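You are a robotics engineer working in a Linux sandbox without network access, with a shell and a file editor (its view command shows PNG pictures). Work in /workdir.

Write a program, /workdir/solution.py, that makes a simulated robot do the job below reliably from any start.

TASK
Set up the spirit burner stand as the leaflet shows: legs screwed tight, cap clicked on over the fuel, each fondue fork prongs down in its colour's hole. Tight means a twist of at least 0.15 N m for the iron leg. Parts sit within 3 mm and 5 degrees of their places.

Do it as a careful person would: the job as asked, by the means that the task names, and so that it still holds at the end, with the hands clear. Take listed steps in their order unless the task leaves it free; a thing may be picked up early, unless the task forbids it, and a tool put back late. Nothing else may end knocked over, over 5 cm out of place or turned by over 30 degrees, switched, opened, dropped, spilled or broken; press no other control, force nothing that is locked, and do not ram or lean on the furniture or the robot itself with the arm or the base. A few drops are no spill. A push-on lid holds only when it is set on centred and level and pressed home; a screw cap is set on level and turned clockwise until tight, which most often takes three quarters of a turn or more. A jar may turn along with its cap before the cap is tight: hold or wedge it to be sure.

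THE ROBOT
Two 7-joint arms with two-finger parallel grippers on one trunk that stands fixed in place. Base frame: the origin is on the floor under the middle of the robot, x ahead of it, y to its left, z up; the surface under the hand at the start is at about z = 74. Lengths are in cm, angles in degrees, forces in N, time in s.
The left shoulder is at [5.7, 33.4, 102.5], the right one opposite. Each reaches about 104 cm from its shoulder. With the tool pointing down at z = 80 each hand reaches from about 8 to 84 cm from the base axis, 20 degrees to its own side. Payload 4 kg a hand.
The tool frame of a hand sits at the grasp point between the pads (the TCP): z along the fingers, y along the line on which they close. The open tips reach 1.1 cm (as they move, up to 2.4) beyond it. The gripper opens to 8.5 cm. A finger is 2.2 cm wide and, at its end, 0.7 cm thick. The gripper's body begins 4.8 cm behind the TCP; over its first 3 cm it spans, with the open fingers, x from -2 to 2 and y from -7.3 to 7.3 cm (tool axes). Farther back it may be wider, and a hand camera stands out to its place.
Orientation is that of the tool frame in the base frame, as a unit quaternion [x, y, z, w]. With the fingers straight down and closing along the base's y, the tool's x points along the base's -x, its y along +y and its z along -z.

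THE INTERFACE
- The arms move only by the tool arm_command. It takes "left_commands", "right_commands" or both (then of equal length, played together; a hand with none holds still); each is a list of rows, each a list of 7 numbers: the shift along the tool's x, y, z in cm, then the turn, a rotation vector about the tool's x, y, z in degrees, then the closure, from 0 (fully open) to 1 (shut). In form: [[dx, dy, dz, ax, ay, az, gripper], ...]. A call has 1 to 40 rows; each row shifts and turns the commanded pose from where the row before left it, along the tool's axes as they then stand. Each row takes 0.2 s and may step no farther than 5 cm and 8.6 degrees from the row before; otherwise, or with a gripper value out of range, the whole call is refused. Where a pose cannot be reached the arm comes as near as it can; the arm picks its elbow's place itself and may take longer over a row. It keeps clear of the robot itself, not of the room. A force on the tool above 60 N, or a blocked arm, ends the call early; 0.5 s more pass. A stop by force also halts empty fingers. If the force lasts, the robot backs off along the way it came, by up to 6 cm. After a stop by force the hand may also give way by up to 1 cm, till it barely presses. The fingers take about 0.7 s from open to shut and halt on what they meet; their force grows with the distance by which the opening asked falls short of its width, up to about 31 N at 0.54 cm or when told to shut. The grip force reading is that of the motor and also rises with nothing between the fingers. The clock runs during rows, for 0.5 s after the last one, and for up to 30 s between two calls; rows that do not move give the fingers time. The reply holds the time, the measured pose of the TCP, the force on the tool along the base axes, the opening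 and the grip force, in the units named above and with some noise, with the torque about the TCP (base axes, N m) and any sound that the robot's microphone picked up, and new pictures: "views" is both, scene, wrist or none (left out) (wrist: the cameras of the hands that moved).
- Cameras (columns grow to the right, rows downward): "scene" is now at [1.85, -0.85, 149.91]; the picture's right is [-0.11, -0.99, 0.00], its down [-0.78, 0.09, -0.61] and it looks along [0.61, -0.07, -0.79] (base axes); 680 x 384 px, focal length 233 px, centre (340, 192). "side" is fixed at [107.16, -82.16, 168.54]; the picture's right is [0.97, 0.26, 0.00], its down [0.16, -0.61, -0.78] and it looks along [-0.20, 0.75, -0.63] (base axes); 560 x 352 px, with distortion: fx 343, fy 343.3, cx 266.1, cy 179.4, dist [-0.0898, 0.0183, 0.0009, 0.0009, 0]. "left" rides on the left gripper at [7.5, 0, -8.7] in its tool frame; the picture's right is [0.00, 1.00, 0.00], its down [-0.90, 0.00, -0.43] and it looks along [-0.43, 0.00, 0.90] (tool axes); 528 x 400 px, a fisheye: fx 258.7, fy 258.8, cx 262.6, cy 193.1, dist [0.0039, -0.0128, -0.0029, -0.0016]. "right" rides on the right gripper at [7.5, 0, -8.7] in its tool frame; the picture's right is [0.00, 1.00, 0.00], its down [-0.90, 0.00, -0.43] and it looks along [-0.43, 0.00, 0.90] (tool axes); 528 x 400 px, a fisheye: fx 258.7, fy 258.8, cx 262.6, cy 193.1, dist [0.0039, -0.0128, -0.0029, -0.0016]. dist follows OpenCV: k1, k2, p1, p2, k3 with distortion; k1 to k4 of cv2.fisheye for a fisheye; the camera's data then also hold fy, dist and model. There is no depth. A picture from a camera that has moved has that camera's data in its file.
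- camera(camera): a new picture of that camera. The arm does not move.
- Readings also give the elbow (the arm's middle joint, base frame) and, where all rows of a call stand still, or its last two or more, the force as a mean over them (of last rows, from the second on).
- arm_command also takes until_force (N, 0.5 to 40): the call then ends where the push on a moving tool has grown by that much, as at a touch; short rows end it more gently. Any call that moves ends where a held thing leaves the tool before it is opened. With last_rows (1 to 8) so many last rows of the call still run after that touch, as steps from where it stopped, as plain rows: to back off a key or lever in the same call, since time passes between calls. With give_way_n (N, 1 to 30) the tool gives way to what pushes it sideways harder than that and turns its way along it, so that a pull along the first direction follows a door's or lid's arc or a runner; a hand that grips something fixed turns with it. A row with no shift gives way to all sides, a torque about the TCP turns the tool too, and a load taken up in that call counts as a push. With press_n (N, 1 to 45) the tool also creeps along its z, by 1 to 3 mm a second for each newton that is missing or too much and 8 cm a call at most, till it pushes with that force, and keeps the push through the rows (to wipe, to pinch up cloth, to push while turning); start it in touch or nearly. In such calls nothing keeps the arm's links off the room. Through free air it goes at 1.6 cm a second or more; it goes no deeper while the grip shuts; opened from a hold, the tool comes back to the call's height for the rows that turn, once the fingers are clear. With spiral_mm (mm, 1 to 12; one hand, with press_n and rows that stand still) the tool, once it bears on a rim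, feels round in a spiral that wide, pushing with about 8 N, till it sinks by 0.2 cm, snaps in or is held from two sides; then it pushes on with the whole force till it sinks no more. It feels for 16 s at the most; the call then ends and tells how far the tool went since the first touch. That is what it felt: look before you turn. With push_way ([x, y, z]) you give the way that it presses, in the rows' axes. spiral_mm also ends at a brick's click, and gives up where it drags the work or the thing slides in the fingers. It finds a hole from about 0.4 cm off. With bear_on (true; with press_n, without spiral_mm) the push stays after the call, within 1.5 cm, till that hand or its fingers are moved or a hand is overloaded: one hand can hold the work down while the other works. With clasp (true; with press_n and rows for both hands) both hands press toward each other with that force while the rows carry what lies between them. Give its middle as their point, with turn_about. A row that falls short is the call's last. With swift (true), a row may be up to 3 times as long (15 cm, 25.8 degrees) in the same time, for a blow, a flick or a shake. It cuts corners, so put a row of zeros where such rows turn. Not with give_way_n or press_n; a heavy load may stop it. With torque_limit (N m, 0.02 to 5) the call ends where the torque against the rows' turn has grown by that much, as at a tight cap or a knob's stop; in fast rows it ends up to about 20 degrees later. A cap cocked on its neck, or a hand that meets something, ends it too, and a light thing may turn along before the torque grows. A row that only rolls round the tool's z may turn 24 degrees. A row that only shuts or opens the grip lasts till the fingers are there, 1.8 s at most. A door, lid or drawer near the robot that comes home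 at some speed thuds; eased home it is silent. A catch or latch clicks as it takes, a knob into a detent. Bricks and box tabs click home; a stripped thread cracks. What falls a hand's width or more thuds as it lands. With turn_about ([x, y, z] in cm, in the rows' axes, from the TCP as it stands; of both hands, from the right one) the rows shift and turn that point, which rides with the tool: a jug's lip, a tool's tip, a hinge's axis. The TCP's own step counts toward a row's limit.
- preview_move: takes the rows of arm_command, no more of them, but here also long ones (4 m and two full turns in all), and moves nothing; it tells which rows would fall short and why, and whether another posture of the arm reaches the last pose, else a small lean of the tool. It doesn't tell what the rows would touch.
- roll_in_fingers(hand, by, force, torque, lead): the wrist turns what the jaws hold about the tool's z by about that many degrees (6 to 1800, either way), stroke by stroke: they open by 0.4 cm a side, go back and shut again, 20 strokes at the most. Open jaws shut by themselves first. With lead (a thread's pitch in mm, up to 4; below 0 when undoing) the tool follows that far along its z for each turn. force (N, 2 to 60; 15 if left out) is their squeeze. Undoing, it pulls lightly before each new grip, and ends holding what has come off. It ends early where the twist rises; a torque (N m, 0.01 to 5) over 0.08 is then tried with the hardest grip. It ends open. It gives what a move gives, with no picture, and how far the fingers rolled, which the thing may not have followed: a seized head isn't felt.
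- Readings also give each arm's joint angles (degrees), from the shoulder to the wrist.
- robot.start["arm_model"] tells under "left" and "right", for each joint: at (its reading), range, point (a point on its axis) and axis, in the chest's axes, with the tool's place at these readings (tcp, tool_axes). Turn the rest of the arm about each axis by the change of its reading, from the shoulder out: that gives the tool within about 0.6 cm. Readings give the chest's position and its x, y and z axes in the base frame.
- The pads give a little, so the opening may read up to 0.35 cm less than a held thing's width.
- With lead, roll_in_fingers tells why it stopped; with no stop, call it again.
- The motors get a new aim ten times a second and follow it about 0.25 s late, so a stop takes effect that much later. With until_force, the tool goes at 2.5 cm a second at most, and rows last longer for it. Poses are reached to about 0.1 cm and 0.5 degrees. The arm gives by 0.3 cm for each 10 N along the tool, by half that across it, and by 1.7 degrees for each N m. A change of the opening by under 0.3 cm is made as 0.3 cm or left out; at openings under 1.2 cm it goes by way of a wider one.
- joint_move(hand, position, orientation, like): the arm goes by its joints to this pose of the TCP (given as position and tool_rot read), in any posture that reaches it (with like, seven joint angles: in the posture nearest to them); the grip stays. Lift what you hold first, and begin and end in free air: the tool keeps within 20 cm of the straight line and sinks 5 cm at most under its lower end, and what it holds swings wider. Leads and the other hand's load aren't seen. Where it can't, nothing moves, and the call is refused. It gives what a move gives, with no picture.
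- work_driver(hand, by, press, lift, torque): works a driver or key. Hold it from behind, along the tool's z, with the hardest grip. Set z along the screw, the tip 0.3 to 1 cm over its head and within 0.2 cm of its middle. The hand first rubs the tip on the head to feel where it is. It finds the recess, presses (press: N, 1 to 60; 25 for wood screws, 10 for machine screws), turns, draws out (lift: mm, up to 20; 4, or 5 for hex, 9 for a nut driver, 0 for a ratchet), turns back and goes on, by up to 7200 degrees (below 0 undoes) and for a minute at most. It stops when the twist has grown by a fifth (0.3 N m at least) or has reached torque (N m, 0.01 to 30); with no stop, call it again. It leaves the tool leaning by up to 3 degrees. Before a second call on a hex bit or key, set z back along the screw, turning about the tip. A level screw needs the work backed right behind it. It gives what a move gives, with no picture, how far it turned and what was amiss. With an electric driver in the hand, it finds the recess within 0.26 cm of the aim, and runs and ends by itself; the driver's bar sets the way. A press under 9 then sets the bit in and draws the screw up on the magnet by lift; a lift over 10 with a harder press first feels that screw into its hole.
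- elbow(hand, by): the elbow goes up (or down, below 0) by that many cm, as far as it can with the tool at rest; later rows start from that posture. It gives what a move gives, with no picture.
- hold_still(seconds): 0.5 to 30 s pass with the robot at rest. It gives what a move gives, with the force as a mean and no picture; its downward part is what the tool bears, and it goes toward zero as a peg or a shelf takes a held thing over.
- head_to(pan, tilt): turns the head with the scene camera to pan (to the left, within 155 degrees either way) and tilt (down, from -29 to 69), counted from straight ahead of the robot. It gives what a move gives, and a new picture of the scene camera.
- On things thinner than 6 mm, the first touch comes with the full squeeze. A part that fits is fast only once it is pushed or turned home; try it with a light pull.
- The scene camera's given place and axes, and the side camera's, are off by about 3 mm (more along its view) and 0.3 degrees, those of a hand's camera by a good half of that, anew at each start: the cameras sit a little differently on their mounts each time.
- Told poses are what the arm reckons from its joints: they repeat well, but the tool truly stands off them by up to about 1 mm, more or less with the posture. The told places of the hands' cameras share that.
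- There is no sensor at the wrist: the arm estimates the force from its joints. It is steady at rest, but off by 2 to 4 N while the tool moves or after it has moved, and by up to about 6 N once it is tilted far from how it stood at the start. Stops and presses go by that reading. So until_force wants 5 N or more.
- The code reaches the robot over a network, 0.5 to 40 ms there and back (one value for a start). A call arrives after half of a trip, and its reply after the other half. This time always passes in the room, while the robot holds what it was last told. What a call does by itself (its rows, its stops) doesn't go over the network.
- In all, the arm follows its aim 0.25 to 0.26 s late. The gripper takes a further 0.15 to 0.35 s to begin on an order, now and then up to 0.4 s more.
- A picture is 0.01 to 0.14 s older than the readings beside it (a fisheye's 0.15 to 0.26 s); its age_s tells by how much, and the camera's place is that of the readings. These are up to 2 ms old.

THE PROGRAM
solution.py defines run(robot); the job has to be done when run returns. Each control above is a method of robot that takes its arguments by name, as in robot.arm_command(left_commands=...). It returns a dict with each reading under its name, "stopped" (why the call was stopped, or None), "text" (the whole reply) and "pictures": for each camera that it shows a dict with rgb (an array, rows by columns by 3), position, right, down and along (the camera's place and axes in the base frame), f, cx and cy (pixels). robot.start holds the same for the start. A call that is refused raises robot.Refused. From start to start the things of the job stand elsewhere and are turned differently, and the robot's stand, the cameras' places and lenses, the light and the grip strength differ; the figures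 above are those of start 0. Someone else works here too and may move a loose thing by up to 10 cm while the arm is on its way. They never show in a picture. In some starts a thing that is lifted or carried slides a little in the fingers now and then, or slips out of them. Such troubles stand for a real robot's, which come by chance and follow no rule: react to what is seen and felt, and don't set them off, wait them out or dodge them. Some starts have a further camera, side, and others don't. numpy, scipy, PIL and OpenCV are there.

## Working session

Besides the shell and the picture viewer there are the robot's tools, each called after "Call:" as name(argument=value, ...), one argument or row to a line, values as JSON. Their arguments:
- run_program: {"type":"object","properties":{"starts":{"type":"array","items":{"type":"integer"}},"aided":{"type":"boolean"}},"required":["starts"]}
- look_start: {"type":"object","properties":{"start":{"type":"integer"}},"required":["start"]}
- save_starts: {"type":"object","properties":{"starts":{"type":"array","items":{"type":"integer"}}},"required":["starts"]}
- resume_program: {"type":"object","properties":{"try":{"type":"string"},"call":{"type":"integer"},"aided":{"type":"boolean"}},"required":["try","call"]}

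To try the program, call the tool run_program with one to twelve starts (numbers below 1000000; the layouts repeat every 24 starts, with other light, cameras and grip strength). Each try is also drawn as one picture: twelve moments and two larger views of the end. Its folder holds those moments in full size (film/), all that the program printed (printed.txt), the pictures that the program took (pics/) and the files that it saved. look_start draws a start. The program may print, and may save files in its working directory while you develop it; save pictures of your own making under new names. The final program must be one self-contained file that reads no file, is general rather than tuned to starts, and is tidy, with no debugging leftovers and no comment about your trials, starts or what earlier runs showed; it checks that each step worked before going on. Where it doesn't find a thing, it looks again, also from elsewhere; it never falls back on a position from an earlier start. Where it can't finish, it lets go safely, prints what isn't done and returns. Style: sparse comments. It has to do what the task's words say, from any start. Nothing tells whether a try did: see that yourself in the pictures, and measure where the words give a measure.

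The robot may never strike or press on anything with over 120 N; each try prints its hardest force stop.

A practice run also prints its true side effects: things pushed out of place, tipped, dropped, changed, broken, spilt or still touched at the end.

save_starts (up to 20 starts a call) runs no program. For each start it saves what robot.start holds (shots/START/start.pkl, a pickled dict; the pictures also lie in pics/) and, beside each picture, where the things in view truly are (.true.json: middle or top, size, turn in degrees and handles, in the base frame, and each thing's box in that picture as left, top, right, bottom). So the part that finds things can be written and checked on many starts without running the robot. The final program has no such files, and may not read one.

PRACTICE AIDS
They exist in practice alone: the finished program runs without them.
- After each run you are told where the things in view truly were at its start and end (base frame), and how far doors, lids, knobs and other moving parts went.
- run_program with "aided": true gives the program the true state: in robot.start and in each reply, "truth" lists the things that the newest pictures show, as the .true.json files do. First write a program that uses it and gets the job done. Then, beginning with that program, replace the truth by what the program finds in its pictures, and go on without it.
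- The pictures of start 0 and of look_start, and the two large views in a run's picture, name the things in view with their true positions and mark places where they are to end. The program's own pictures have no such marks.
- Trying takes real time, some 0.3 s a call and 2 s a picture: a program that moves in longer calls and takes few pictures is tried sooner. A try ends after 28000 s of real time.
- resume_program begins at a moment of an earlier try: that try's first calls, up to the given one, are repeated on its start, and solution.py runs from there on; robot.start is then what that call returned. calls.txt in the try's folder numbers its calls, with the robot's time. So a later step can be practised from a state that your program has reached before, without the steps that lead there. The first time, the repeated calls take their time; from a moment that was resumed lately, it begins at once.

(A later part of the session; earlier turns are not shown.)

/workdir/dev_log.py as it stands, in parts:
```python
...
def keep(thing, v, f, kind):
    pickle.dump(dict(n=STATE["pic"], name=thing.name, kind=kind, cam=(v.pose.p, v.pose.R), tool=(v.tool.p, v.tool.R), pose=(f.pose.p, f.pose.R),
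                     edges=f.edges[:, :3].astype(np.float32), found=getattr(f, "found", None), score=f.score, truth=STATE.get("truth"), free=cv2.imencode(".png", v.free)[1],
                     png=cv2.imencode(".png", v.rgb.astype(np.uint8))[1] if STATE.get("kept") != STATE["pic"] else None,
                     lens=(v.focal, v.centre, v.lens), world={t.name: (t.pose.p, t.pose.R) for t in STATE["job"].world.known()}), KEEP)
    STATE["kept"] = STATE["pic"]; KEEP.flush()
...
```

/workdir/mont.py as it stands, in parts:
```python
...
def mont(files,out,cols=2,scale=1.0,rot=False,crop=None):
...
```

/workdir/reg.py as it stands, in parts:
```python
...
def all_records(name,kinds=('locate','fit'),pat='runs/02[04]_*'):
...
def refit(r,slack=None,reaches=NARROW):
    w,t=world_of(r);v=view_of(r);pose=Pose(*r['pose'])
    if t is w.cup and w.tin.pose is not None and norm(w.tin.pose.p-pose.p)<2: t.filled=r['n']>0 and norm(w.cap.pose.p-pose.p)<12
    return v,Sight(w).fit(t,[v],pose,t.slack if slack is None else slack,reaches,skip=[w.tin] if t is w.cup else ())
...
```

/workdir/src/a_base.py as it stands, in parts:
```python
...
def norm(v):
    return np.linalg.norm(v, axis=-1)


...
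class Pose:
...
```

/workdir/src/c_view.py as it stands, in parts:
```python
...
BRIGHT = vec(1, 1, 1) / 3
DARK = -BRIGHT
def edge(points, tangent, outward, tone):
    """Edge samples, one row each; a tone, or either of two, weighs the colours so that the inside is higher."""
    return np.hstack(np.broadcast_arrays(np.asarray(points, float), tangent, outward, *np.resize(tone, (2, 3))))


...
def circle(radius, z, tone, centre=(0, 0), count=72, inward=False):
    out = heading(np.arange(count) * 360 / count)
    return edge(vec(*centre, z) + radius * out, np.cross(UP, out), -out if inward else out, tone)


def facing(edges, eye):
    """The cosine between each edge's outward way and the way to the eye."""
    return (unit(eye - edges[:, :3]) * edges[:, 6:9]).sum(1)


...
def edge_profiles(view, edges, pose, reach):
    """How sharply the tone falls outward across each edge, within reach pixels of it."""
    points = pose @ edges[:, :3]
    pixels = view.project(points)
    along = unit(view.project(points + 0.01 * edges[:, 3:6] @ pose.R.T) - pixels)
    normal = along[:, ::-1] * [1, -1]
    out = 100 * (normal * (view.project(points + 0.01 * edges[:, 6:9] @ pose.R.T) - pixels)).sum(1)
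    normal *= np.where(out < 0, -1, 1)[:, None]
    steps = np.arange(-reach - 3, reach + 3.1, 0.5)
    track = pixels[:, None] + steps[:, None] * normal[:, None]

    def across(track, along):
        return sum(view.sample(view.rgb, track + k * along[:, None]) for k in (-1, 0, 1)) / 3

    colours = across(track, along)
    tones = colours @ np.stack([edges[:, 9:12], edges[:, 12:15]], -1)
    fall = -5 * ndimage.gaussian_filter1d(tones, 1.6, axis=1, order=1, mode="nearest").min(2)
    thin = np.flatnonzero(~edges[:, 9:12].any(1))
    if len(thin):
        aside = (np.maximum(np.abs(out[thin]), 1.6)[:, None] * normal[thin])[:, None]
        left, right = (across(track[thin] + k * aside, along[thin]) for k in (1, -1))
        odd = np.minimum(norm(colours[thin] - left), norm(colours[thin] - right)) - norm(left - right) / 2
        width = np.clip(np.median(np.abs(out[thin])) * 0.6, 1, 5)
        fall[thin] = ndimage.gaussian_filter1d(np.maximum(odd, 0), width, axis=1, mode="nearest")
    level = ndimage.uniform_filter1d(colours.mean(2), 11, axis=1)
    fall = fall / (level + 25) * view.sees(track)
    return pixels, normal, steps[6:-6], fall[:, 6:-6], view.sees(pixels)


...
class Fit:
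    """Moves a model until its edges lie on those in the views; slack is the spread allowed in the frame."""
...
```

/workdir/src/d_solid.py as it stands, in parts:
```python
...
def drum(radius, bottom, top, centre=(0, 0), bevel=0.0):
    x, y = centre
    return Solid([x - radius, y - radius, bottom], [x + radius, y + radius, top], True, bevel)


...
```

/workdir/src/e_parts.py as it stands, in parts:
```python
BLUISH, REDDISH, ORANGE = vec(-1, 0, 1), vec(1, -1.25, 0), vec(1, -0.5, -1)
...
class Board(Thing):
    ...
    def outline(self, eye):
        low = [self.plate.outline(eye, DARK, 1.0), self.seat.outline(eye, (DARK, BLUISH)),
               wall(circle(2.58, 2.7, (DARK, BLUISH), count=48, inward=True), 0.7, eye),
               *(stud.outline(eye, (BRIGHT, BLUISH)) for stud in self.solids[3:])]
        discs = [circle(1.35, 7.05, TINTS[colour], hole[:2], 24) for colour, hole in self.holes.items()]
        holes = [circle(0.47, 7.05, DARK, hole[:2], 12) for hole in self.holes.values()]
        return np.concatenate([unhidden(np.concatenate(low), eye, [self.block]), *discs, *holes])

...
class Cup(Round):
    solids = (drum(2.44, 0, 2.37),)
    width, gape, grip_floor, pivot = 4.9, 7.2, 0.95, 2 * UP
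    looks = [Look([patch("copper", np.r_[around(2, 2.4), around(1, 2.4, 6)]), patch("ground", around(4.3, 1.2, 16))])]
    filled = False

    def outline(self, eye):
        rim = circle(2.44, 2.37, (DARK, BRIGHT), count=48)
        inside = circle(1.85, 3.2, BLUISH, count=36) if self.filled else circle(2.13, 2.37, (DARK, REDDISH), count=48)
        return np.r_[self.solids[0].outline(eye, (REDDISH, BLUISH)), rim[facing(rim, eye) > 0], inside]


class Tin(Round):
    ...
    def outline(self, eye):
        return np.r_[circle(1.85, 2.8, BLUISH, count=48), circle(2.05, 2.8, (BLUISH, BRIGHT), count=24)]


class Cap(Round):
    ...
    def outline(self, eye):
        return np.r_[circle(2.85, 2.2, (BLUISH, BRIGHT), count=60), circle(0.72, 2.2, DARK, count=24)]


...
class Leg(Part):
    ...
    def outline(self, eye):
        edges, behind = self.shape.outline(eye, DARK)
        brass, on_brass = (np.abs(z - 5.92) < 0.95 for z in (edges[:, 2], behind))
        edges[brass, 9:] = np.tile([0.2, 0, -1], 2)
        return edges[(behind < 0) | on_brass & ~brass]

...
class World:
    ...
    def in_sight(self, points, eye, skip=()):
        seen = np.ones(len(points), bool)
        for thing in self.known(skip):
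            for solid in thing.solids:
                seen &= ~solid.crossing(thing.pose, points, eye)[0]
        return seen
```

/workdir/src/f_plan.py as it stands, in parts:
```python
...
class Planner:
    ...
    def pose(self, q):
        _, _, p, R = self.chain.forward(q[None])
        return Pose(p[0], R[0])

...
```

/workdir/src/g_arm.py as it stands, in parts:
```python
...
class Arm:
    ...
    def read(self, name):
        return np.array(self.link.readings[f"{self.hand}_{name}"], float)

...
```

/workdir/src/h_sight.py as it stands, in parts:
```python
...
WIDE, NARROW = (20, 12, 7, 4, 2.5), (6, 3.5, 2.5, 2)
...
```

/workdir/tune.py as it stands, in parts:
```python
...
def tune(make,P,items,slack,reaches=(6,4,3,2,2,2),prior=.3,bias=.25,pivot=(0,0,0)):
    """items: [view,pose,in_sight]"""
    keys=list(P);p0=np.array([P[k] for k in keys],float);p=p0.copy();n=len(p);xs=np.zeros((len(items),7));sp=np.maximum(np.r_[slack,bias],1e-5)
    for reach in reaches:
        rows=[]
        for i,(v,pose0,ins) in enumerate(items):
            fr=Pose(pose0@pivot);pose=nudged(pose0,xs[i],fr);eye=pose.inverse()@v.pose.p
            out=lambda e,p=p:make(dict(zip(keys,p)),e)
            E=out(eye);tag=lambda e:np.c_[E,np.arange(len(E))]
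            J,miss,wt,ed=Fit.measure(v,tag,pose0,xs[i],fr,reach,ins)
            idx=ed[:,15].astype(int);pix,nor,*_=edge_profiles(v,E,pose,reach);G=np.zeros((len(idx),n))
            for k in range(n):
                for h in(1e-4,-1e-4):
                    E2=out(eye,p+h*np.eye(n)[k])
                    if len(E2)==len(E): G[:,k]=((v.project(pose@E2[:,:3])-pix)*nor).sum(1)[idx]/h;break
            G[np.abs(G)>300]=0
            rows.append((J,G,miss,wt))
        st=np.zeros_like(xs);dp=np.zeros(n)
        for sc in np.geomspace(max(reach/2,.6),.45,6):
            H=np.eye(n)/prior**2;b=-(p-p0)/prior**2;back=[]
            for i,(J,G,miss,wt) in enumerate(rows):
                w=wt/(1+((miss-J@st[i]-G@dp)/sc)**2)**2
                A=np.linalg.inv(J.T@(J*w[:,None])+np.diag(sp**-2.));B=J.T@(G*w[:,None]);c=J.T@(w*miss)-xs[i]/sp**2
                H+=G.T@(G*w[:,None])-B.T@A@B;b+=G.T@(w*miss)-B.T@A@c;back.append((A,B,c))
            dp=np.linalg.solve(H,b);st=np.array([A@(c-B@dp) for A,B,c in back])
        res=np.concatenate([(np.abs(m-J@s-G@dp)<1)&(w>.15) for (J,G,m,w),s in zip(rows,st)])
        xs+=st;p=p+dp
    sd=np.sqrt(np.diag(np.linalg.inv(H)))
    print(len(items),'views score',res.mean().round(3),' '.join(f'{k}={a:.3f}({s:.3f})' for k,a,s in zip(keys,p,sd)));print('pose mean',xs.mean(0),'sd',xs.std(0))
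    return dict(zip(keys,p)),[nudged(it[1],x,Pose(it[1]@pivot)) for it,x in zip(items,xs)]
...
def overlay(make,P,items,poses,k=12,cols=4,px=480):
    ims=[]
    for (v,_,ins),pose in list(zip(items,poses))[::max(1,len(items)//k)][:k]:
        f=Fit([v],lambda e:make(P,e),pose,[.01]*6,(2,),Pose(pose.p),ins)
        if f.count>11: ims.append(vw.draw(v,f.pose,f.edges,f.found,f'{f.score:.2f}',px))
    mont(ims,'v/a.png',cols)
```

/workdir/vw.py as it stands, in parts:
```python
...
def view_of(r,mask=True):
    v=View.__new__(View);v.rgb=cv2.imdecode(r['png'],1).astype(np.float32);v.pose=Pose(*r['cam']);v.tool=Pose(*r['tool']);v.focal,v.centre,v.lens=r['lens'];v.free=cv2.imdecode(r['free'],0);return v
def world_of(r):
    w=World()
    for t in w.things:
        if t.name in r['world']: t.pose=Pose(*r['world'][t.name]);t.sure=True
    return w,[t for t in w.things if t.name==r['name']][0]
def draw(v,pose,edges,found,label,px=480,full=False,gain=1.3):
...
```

```bash
cd /workdir && python - <<'E'
import re
p='src/c_view.py';s=open(p).read()
s=s.replace('''a tone, or either of two, weighs''','''a tone, or any of up to three, weighs''').replace("*np.resize(tone, (2, 3))","*np.resize(tone, (3, 3))")
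s=s.replace("colours @ np.stack([edges[:, 9:12], edges[:, 12:15]], -1)","colours @ edges[:, 9:18].reshape(-1, 3, 3).transpose(0, 2, 1)")
open(p,'w').write(s)
p='src/e_parts.py';s=open(p).read()
s=s.replace("np.tile([0.2, 0, -1], 2)","np.tile([0.2, 0, -1], 3)")
open(p,'w').write(s)
E
sed -i 's/ed\[:,15\]/ed[:,18]/' tune.py
cat > t16.py <<'E'
from tune import *
from reg import *
R=[r for r in all_records('cup') if r['edges'].shape[0]>60]
items=[];meta=[]
for r in R:
    w,t=world_of(r)
    if norm(w.tin.pose.p-w.cup.pose.p)<14 and r['n']>105 and norm(w.cup.pose.p-w.board.pose.p)<3 and r['kind']=='fit': continue
    items.append([view_of(r),Pose(*r['pose']),lambda p,e,w=w,t=t:w.in_sight(p,e,[t,w.tin])]);meta.append(r)
print(len(items))
def mk(outer,top,inner):
    def make(P,eye):
        rim=circle(P['R'],P['H'],top,count=48)
        return np.r_[drum(P['Ro'],P['z0'],P['H']).outline(eye,outer,.3),rim[facing(rim,eye)>0],circle(P['r'],P['H'],inner,count=48)]
    return make
P=dict(R=2.47,Ro=2.47,r=2.15,H=2.37,z0=0.)
for name,o,t,i in (('old',(REDDISH,BLUISH),(DARK,BRIGHT),(DARK,REDDISH)),('+B',(REDDISH,BLUISH,BRIGHT),(DARK,BRIGHT),(DARK,REDDISH)),('RBD',(REDDISH,BRIGHT,DARK),(DARK,BRIGHT),(DARK,REDDISH)),('RB',(REDDISH,BRIGHT),(DARK,BRIGHT),(DARK,REDDISH,BRIGHT))):
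    print(name);Q,poses=tune(mk(o,t,i),P,items[::2],[.5,.5,.08,0,0,0],reaches=(5,3,2,2),prior=.1)
    s=np.array([Fit([v],lambda e:mk(o,t,i)(Q,e),p,[.5,.5,0,0,0,0],NARROW,Pose(p.p),ins).score for v,p,ins in items]);print(np.percentile(s,[0,5,25,50,75]))
E
python t16.py
```

```text
117
old
59 views score 0.859 R=2.504(0.009) Ro=2.501(0.009) r=2.164(0.008) H=2.317(0.042) z0=0.012(0.051)
pose mean [ 0.011  0.004 -0.    -0.     0.     0.    -0.003] sd [0.041 0.033 0.033 0.    0.    0.    0.111]
[0.5   0.674 0.801 0.861 0.915]
+B
59 views score 0.893 R=2.505(0.009) Ro=2.506(0.009) r=2.163(0.008) H=2.321(0.042) z0=0.029(0.051)
pose mean [ 0.011  0.004 -0.     0.     0.     0.    -0.002] sd [0.041 0.033 0.032 0.    0.    0.    0.112]
[0.561 0.717 0.86  0.908 0.938]
RBD
59 views score 0.9 R=2.505(0.009) Ro=2.507(0.009) r=2.163(0.008) H=2.323(0.042) z0=0.029(0.051)
pose mean [ 0.011  0.003 -0.    -0.     0.     0.    -0.004] sd [0.04  0.032 0.034 0.    0.    0.    0.115]
[0.551 0.753 0.86  0.911 0.948]
RB
59 views score 0.916 R=2.505(0.009) Ro=2.506(0.009) r=2.164(0.008) H=2.323(0.042) z0=0.035(0.051)
pose mean [ 0.011  0.004 -0.    -0.     0.     0.    -0.003] sd [0.04  0.033 0.032 0.    0.    0.    0.111]
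[0.561 0.741 0.879 0.936 0.968]
```

```bash
cd /workdir && python - <<'E'
p='src/e_parts.py';s=open(p).read()
s=s.replace("solids = (drum(2.44, 0, 2.37),)","solids = (drum(2.5, 0, 2.35),)")
s=s.replace('''        rim = circle(2.44, 2.37, (DARK, BRIGHT), count=48)
        inside = circle(1.85, 3.2, BLUISH, count=36) if self.filled else circle(2.13, 2.37, (DARK, REDDISH), count=48)
        return np.r_[self.solids[0].outline(eye, (REDDISH, BLUISH)), rim[facing(rim, eye) > 0], inside]
''','''        tones = (REDDISH, BRIGHT, DARK)
        rim = circle(2.5, 2.35, tones, count=48)
        inside = circle(1.85, 3.2, BLUISH, count=36) if self.filled else circle(2.16, 2.35, tones, count=48)
        return np.r_[self.solids[0].outline(eye, tones), rim[facing(rim, eye) > 0], inside]
''')
open(p,'w').write(s)
E
cat > t17.py <<'E'
from reg import *
ims=[]
for name in ('tin','cap','ring','caquelon','leg','board'):
    R=[r for r in all_records(name,('locate',)) ];F=[]
    for r in R:
        v,f=refit(r);F.append((f.score,r,v,f))
    F.sort(key=lambda a:a[0]);s=np.array([a[0] for a in F]);print(name,len(s),np.percentile(s,[0,5,25,50,75]))
    ims+=[draw(v,f.pose,f.edges,getattr(f,'found',None),f"{r['run']} {r['n']} {r['kind']} {f.score:.2f}",480) for _,r,v,f in F[:8:2]]
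    del R,F
mont(ims[:12],'v/a.png',4);mont(ims[12:],'v/b.png',4)
E
python t17.py
```

```text
tin 56 [0.639 0.667 0.691 0.75  0.851]
cap 70 [0.655 0.72  0.857 0.929 0.985]
ring 56 [0.622 0.759 0.841 0.924 0.984]
caquelon 65 [0.617 0.65  0.78  0.854 0.927]
leg 394 [0.317 0.639 0.791 0.87  0.938]
board 83 [0.172 0.257 0.839 0.887 0.96 ]
```

View /workdir/v/b.png

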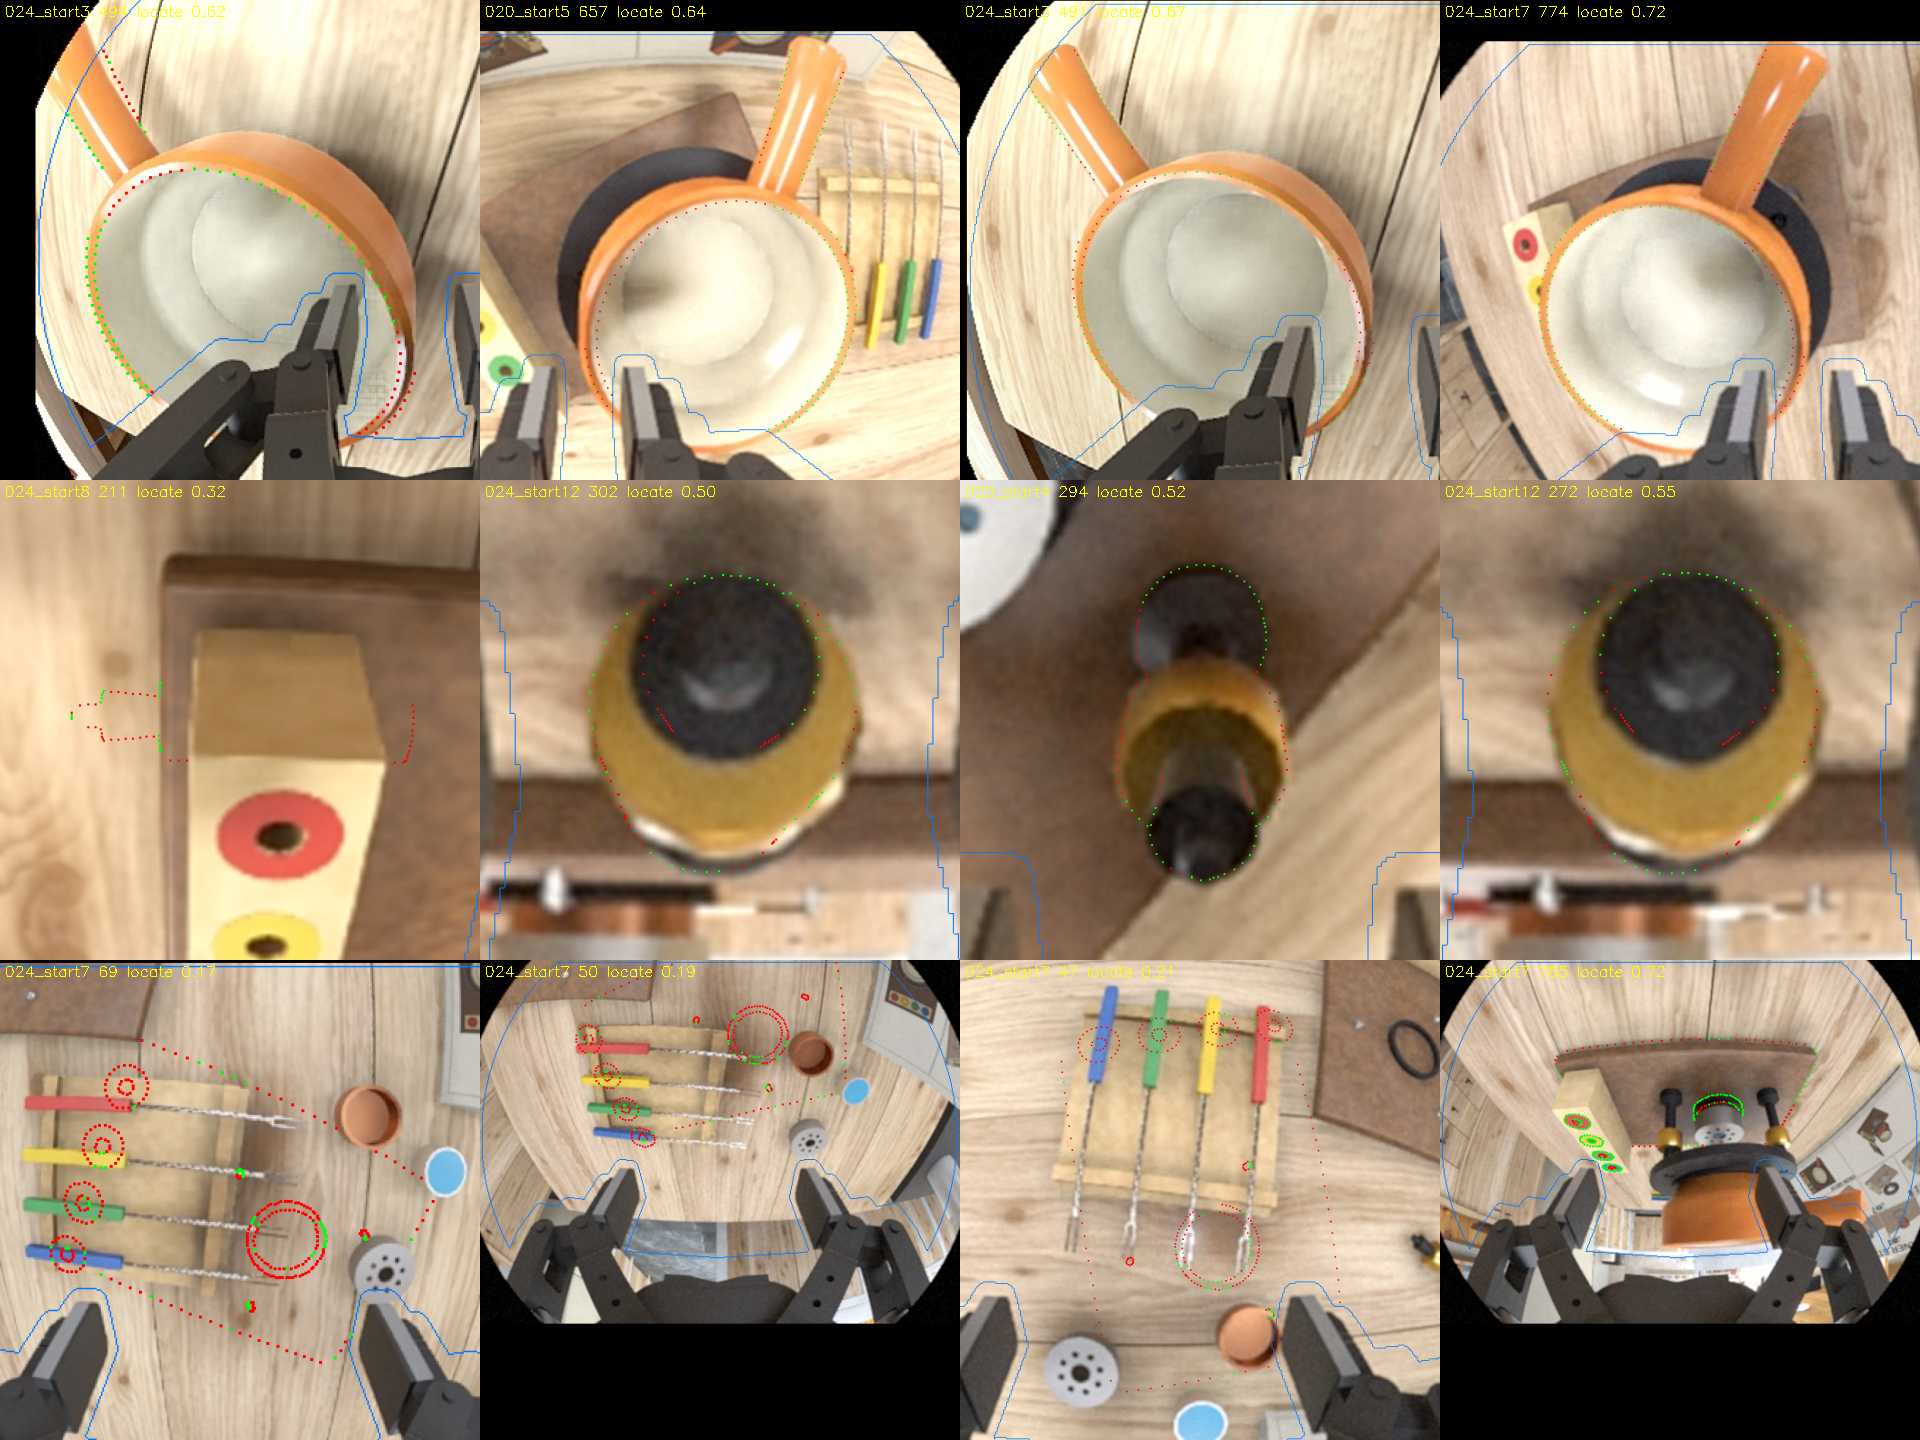

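```bash
cd /workdir && cat > t16.py <<'E'
from tune import *
from reg import *
def items_for(name,keep=lambda r,w,t:True):
    items=[]
    for r in all_records(name):
        w,t=world_of(r)
        if r['edges'].shape[0]>40 and r['score']>.5 and keep(r,w,t): items.append([view_of(r),Pose(*r['pose']),lambda p,e,w=w,t=t:w.in_sight(p,e,[t,w.cup] if t is w.tin else [t])])
    return items
def go(name,make,P,items,slack=[.5,.5,.08,0,0,0],step=2):
    print(name);Q,poses=tune(make,P,items[::step],slack,reaches=(5,3,2,2),prior=.1)
    s=np.array([Fit([v],lambda e:make(Q,e),p,slack,NARROW,Pose(p.p),ins).score for v,p,ins in items]);print(np.percentile(s,[0,5,25,50,75]));return Q,poses
if __name__=='__main__':
    it=items_for('tin')
    for t in ((BLUISH,BRIGHT),(BLUISH,BRIGHT,DARK)):
        mk=lambda P,e:np.r_[circle(P['r'],P['h'],BLUISH,count=48),circle(P['R'],P['H'],t,count=24)]
        Q,poses=go('tin',mk,dict(r=1.85,h=2.8,R=2.05,H=2.8),it)
    overlay(mk,Q,it[::2],poses)
    it=items_for('cap')
    mk=lambda P,e:np.r_[circle(P['R'],P['H'],(BLUISH,BRIGHT),count=60),circle(P['r'],P['h'],DARK,count=24)]
    go('cap',mk,dict(r=.72,h=2.2,R=2.85,H=2.2),it)
E
python t16.py
```

```text
tin
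43 views score 0.992 r=1.849(0.009) h=2.793(0.053) R=1.849(0.009) H=2.793(0.053)
pose mean [-0.001 -0.    -0.     0.    -0.     0.    -0.001] sd [0.018 0.015 0.026 0.    0.    0.    0.107]
[0.819 0.888 1.    1.    1.   ]
tin
43 views score 0.857 r=1.839(0.009) h=2.858(0.053) R=1.945(0.010) H=2.677(0.054)
pose mean [-0.005  0.005 -0.001 -0.    -0.     0.     0.002] sd [0.031 0.026 0.022 0.    0.    0.    0.089]
[0.667 0.736 0.819 0.846 0.9  ]
cap
53 views score 0.866 r=0.748(0.005) h=2.192(0.042) R=2.864(0.011) H=2.175(0.042)
pose mean [ 0.001 -0.002 -0.     0.     0.    -0.    -0.006] sd [0.022 0.026 0.025 0.    0.    0.    0.072]
[0.508 0.619 0.827 0.917 0.969]
```

View /workdir/v/a.png

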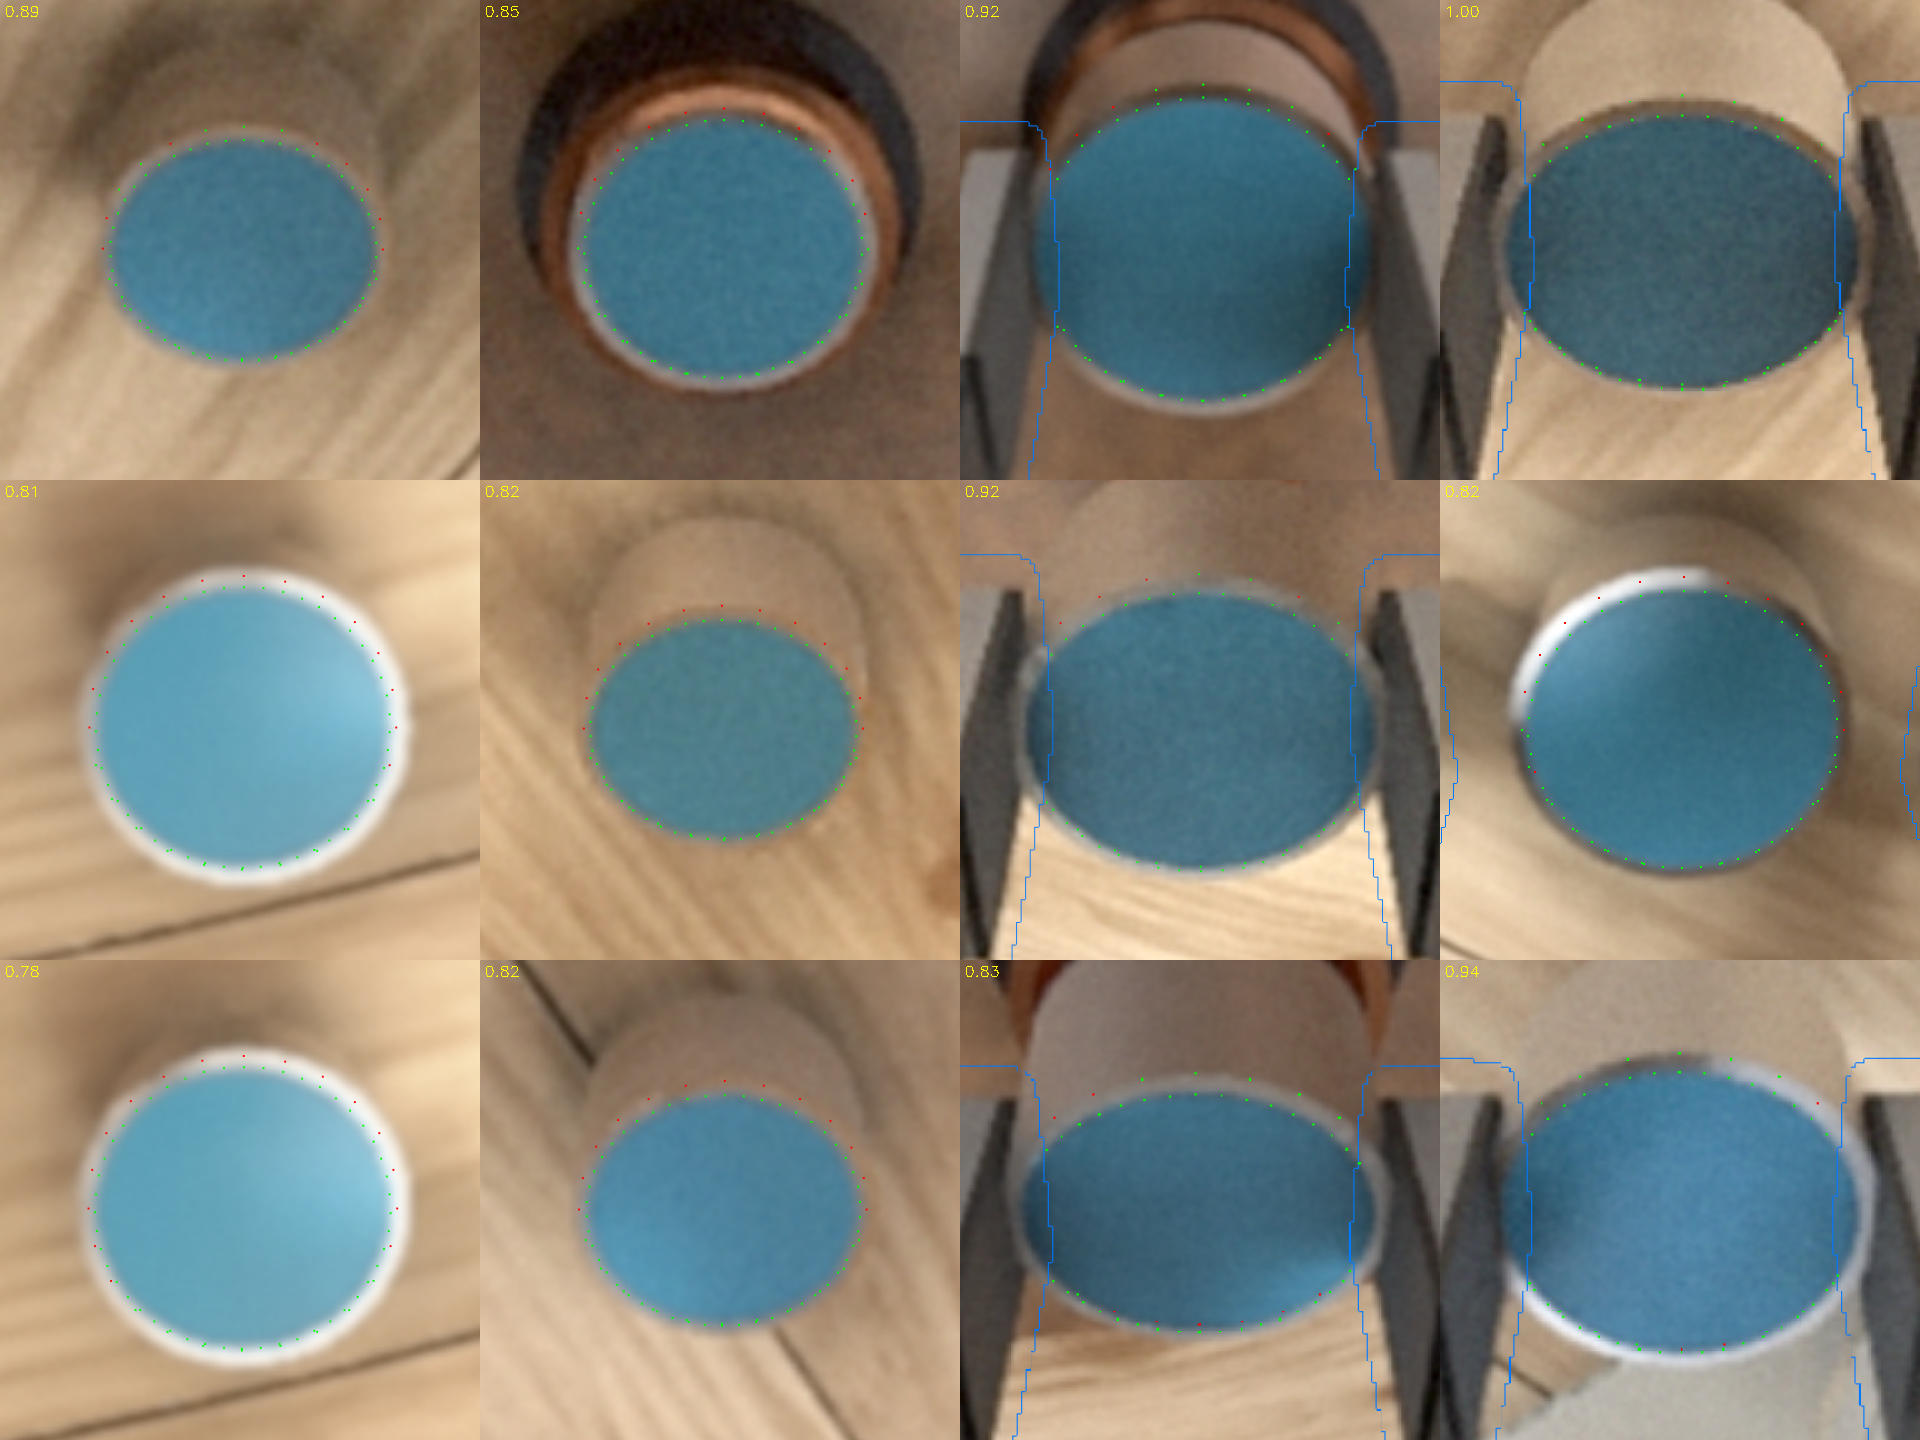

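```bash
cd /workdir && python - <<'E'
p='src/e_parts.py';s=open(p).read()
s=s.replace("        return np.r_[circle(1.85, 2.8, BLUISH, count=48), circle(2.05, 2.8, (BLUISH, BRIGHT), count=24)]","        return circle(1.85, 2.8, BLUISH, count=60)")
s=s.replace("circle(2.85, 2.2, (BLUISH, BRIGHT), count=60), circle(0.72, 2.2, DARK, count=24)","circle(2.86, 2.19, (BLUISH, BRIGHT), count=60), circle(0.745, 2.19, DARK, count=24)")
open(p,'w').write(s)
E
cat > t18.py <<'E'
from reg import *
R=all_records('cap');F=[]
for r in R:
    v,f=refit(r,[.3,.3,.15,1,1,0] if r['kind']=='fit' else None);F.append((f.score,r,v,f))
F.sort(key=lambda a:a[0]);s=np.array([a[0] for a in F]);print(len(s),np.percentile(s,[0,5,25,50,75]))
mont([draw(v,f.pose,f.edges,getattr(f,'found',None),f"{r['run']} {r['n']} {r['kind']} {f.score:.2f}",480) for _,r,v,f in F[:24:2]],'v/a.png',4)
E
python t18.py; grep -h "cap" runs/024_start7/log.txt runs/020_start3/log.txt | cut -c1-170 | grep -v "survey\|locate"; grep -h -A3 "LOWERED burner cap" runs/02[04]*/log.txt | grep -v "fit \|locate\|DONE" | cut -c1-260
```

```text
114 [0.213 0.596 0.779 0.898 0.967]
[422s c310] grasp burner cap right cost 3.4 tilt 0 to [ 68.73 -24.51  77.4 ]
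[444s c329]     fit burner cap hand 0.39/64 [ 0.   -0.01  0.17 -0.    0.    0.  ] sd [0.01 0.02 0.03 0.2  0.15 0.2 ]
[444s c329]     fit burner cap hand 0.62/64 [ 0.07 -0.    0.14  0.04 -0.28  0.  ] sd [0.09 0.02 0.1  0.41 1.05 0.5 ]
[444s c329]     fit burner cap hand 0.62/64 [ 0.06 -0.   -0.64  0.03 -0.42  0.  ] sd [0.08 0.02 0.1  0.41 1.12 0.5 ]
[444s c329]     fit burner cap hand 0.33/66 [-0.09  0.02 -0.11  0.02 21.13 -0.  ] sd [0.13 0.05 0.2  0.47 1.09 0.5 ]
[448s c333]     fit burner cap hand 0.52/63 [-0.    0.   -0.1  -0.01 -0.01 -0.  ] sd [0.01 0.02 0.02 0.2  0.15 0.2 ]
[448s c333]     fit burner cap hand 0.79/62 [ 0.06  0.01 -0.15 -0.04 -0.51 -0.  ] sd [0.08 0.02 0.09 0.4  0.96 0.5 ]
[453s c336]     fit burner cap hand 0.87/62 [ 0.   -0.01  0.01  0.01  0.01 -0.  ] sd [0.01 0.02 0.02 0.19 0.14 0.2 ]
[460s c342]   LOWERED burner cap 0.98 off [0.02 0.01] F [-0.7 -0.3  4.3]
[469s c345] !! 469 s: the cap does not click
[478s c352]     fit burner cap hand 0.07/60 [-0.   -0.   -0.02  0.    0.   -0.  ] sd [0.01 0.04 0.05 0.2  0.15 0.2 ]
[478s c352]     fit burner cap hand 0.26/61 [ 0.03 -0.04 -0.07 -0.02 -3.45 -0.  ] sd [0.13 0.05 0.16 0.49 1.73 0.5 ]
[478s c352]     fit burner cap hand 0.24/62 [-0.02  0.02  0.2  -0.04  8.64  0.  ] sd [0.13 0.05 0.18 0.47 1.54 0.5 ]
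[478s c352]     fit burner cap hand 0.27/62 [-0.08  0.02 -0.69 -0.04  9.44  0.  ] sd [0.12 0.05 0.2  0.47 1.69 0.5 ]
[485s c358]   LOWERED burner cap -0.21 off [ 0.01 -0.01] F [ 1.4 -2.4  4. ]
[505s c372] grasp burner cap right cost 2.6 tilt 0 to [ 68.86 -24.52  77.4 ]
[524s c390]     fit burner cap hand 0.53/62 [ 0.   -0.01  0.13  0.01  0.    0.  ] sd [0.01 0.02 0.03 0.2  0.15 0.2 ]
[524s c390]     fit burner cap hand 0.74/62 [ 0.12 -0.01  0.08  0.01 -1.57  0.  ] sd [0.09 0.02 0.1  0.41 1.1  0.5 ]
[527s c393]     fit burner cap hand 0.73/62 [ 0.  0.  0.  0. -0.  0.] sd [0.01 0.02 0.02 0.2  0.14 0.2 ]
[527s c393]     fit burner cap hand 0.76/62 [ 0.11  0.   -0.12 -0.03  1.17  0.  ] sd [0.09 0.02 0.1  0.41 1.03 0.5 ]
[531s c396]     fit burner cap hand 0.81/62 [ 0.    0.02 -0.01  0.   -0.01  0.  ] sd [0.01 0.02 0.02 0.19 0.14 0.2 ]
[531s c396]     fit burner cap hand 0.84/62 [ 0.1   0.02 -0.12 -0.02  1.09  0.  ] sd [0.07 0.02 0.09 0.39 0.92 0.5 ]
[538s c402]   LOWERED burner cap 0.89 off [0.09 0.11] F [-0.3 -1.6  5. ]
[558s c406]     fit burner cap hand 0.39/62 [-0.01 -0.   -0.15 -0.    0.03  0.  ] sd [0.01 0.02 0.04 0.2  0.15 0.2 ]
[558s c406]     fit burner cap hand 0.82/60 [ 0.04 -0.02 -0.53  0.07 -2.79  0.  ] sd [0.08 0.02 0.09 0.44 1.09 0.5 ]
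[562s c409]     fit burner cap hand 0.82/61 [-0.    0.01  0.01  0.01 -0.    0.  ] sd [0.01 0.02 0.02 0.19 0.14 0.2 ]
[562s c409]     fit burner cap hand 0.81/62 [-0.05  0.01  0.06  0.05 -0.58  0.  ] sd [0.09 0.02 0.1  0.42 1.09 0.5 ]
[569s c415]   LOWERED burner cap 1.33 off [0.08 0.1 ] F [-1.1 -1.1  2.1]
[587s c422] DONE burner cap [0.03 0.   3.4 ] -90.0 lean 0.0
[218s c145] grasp burner cap right cost 2.9 tilt 0 to [52.37  2.43 77.4 ]
[237s c160]     fit burner cap hand 0.67/64 [ 0.   -0.01  0.08  0.01 -0.02  0.  ] sd [0.01 0.02 0.02 0.2  0.15 0.2 ]
[237s c160]     fit burner cap hand 0.62/63 [ 0.04 -0.01  0.05 -0.05 -0.23 -0.  ] sd [0.09 0.02 0.1  0.41 1.02 0.5 ]
[237s c160]     fit burner cap hand 0.32/66 [-0.06 -0.    0.51  0.02 15.74 -0.  ] sd [0.13 0.05 0.18 0.49 1.4  0.5 ]
[237s c160]     fit burner cap hand 0.25/65 [-0.07 -0.04 -0.29  0.   20.87 -0.  ] sd [0.14 0.07 0.21 0.49 1.02 0.5 ]
[241s c163]     fit burner cap hand 0.56/64 [ 0.    0.02 -0.06 -0.   -0.01  0.  ] sd [0.01 0.02 0.02 0.2  0.15 0.2 ]
[241s c163]     fit burner cap hand 0.92/63 [ 0.07  0.01 -0.09 -0.13 -0.9  -0.  ] sd [0.08 0.02 0.09 0.39 0.88 0.5 ]
[245s c166]     fit burner cap hand 0.92/63 [ 0.    0.    0.   -0.02 -0.02 -0.  ] sd [0.01 0.02 0.02 0.19 0.14 0.2 ]
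[252s c172]   LOWERED burner cap 1.05 off [-0.03  0.06] F [-1.   0.3  0.7]
[272s c175] !! 272 s: the cap does not click
[277s c180]     fit burner cap hand 0.10/62 [0.   0.01 0.02 0.   0.   0.  ] sd [0.01 0.04 0.05 0.2  0.15 0.2 ]
[277s c180]     fit burner cap hand 0.31/61 [ 0.01 -0.03 -0.05 -0.02  3.06 -0.  ] sd [0.12 0.04 0.14 0.49 1.24 0.5 ]
[277s c180]     fit burner cap hand 0.34/64 [-0.06 -0.02 -0.22 -0.02 11.38  0.  ] sd [0.1  0.03 0.14 0.47 1.03 0.5 ]
[277s c180]     fit burner cap hand 0.33/69 [-0.03  0.05  0.26 -0.01 11.57  0.  ] sd [0.12 0.06 0.21 0.49 1.5  0.5 ]
[285s c186]   LOWERED burner cap -0.17 off [0.07 0.02] F [0.8 0.5 2.6]
[295s c194] grasp burner cap left cost 3.0 tilt 0 to [52.34  2.4  77.4 ]
[318s c213]     fit burner cap hand 0.77/64 [ 0.   -0.    0.01  0.02 -0.03  0.  ] sd [0.01 0.02 0.02 0.19 0.14 0.2 ]
[318s c213]     fit burner cap hand 0.77/64 [ 0.04 -0.01 -0.03  0.09  0.1   0.  ] sd [0.07 0.02 0.08 0.38 0.84 0.5 ]
[322s c216]     fit burner cap hand 0.77/64 [ 0.   -0.01 -0.    0.03 -0.01  0.  ] sd [0.01 0.02 0.02 0.19 0.14 0.2 ]
[322s c216]     fit burner cap hand 0.77/64 [ 0.02 -0.01 -0.03  0.13  0.07  0.  ] sd [0.07 0.02 0.08 0.39 0.88 0.5 ]
[326s c219]     fit burner cap hand 0.81/64 [ 0.    0.   -0.    0.02 -0.02  0.  ] sd [0.01 0.02 0.02 0.19 0.14 0.2 ]
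[326s c219]     fit burner cap hand 0.80/64 [ 0.04  0.01 -0.05  0.1   0.29 -0.  ] sd [0.07 0.02 0.08 0.37 0.84 0.5 ]
[334s c225]   LOWERED burner cap 0.12 off [ 0.06 -0.02] F [-0.6  0.6  0.5]
[342s c231] DONE burner cap [-0.04  0.02  3.4 ] 75.0 lean 0.0
[234s c169]   LOWERED burner cap 0.97 off [ 0.04 -0.05] F [ 2.5 -1.  -1.4]
[240s c170]   stopped arm_command stopped in row 8 (left hand): it sank and bears again, or is held from two sides; the commanded pose is now the measured one
[240s c170]   spiral ['the left tool went since the first touch: [-0.37, -0.07, -0.79]', 'stopped in row 8 (left hand): it sank and bears again, or is held from two sides; the commanded pose is now the measured one']
[242s c171]   heard snap arm_command
--
[252s c172]   LOWERED burner cap 1.05 off [-0.03  0.06] F [-1.   0.3  0.7]
[268s c173]   stopped arm_command stopped in row 8 (right hand): it sank and bears again, or is held from two sides; the commanded pose is now the measured one
[268s c173]   spiral ['the right tool went since the first touch: [0.02, -0.2, -0.59]', 'stopped in row 8 (right hand): it sank and bears again, or is held from two sides; the commanded pose is now the measured one']
[272s c175] !! 272 s: the cap does not click
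--
[285s c186]   LOWERED burner cap -0.17 off [0.07 0.02] F [0.8 0.5 2.6]
[295s c194] survey unsure: [] missing: []
[295s c194] grasp burner cap left cost 3.0 tilt 0 to [52.34  2.4  77.4 ]
--
[334s c225]   LOWERED burner cap 0.12 off [ 0.06 -0.02] F [-0.6  0.6  0.5]
[336s c226]   heard snap arm_command
--
[269s c198]   LOWERED burner cap 0.18 off [ 0.02 -0.05] F [-0.6  0.7  1.6]
[272s c199]   heard snap arm_command
--
[377s c279]   LOWERED burner cap 1.01 off [-0.07 -0.07] F [ 0.6  0.3 -0.7]
[390s c280]   stopped arm_command stopped in row 8 (left hand): it sank and bears again, or is held from two sides; the commanded pose is now the measured one
[390s c280]   spiral ['the left tool went since the first touch: [0.14, 0.36, -0.37]', 'stopped in row 8 (left hand): it sank and bears again, or is held from two sides; the commanded pose is now the measured one']
[392s c281]   heard snap arm_command
--
[311s c248]   LOWERED burner cap 1.06 off [0.04 0.03] F [-2.3 -1.  -0.6]
[328s c249]   spiral ['the right tool went since the first touch: [-0.22, 0.1, -0.99]']
[330s c250]   heard snap arm_command
--
[257s c186]   LOWERED burner cap 1.10 off [0.   0.12] F [1.2 1.3 1.6]
[264s c187]   stopped arm_command stopped in row 8 (right hand): it sank and bears again, or is held from two sides; the commanded pose is now the measured one
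[264s c187]   spiral ['the right tool went since the first touch: [-0.24, -0.02, -0.84]', 'stopped in row 8 (right hand): it sank and bears again, or is held from two sides; the commanded pose is now the measured one']
[266s c188]   heard snap arm_command
--
[380s c289]   LOWERED burner cap 0.98 off [0.05 0.  ] F [ 0.6 -0.3 -0.8]
[382s c290]   stopped arm_command stopped in row 8 (left hand): it sank and bears again, or is held from two sides; the commanded pose is now the measured one
[382s c290]   spiral ['the left tool went since the first touch: [-0.01, -0.03, -0.74]', 'stopped in row 8 (left hand): it sank and bears again, or is held from two sides; the commanded pose is now the measured one']
[385s c291]   heard snap arm_command
--
[305s c234]   LOWERED burner cap 0.97 off [-0.04  0.03] F [ 0.   0.4 -0.3]
[313s c235]   stopped arm_command stopped in row 8 (right hand): it sank and bears again, or is held from two sides; the commanded pose is now the measured one
[313s c235]   spiral ['the right tool went since the first touch: [0.13, 0.14, -0.54]', 'stopped in row 8 (right hand): it sank and bears again, or is held from two sides; the commanded pose is now the measured one']
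[316s c236]   heard snap arm_command
--
[460s c342]   LOWERED burner cap 0.98 off [0.02 0.01] F [-0.7 -0.3  4.3]
[465s c343]   stopped arm_command stopped in row 8 (right hand): it sank and bears again, or is held from two sides; the commanded pose is now the measured one
[465s c343]   spiral ['the right tool went since the first touch: [-0.25, -0.08, -0.61]', 'stopped in row 8 (right hand): it sank and bears again, or is held from two sides; the commanded pose is now the measured one']
[469s c345] !! 469 s: the cap does not click
--
[485s c358]   LOWERED burner cap -0.21 off [ 0.01 -0.01] F [ 1.4 -2.4  4. ]
[497s c367] survey unsure: [('board', [74.0, -24.0])] missing: []
--
[538s c402]   LOWERED burner cap 0.89 off [0.09 0.11] F [-0.3 -1.6  5. ]
[556s c403]   spiral ['the right tool went since the first touch: [0.24, 0.12, -0.18]']
--
[569s c415]   LOWERED burner cap 1.33 off [0.08 0.1 ] F [-1.1 -1.1  2.1]
[579s c416]   stopped arm_command stopped in row 8 (right hand): it sank and bears again, or is held from two sides; the commanded pose is now the measured one
[579s c416]   spiral ['the right tool went since the first touch: [0.08, 0.3, -0.88]', 'stopped in row 8 (right hand): it sank and bears again, or is held from two sides; the commanded pose is now the measured one']
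[581s c417]   heard snap arm_command
--
[255s c193]   LOWERED burner cap 1.24 off [-0.   -0.06] F [-1.4  0.6  2.2]
[261s c194]   stopped arm_command stopped in row 8 (right hand): it sank and bears again, or is held from two sides; the commanded pose is now the measured one
[261s c194]   spiral ['the right tool went since the first touch: [0.07, -0.21, -0.87]', 'stopped in row 8 (right hand): it sank and bears again, or is held from two sides; the commanded pose is now the measured one']
[264s c195]   heard snap arm_command
--
[250s c184]   LOWERED burner cap 0.12 off [ 0.05 -0.  ] F [-1.3  0.1  1.4]
[252s c185]   heard snap arm_command
```

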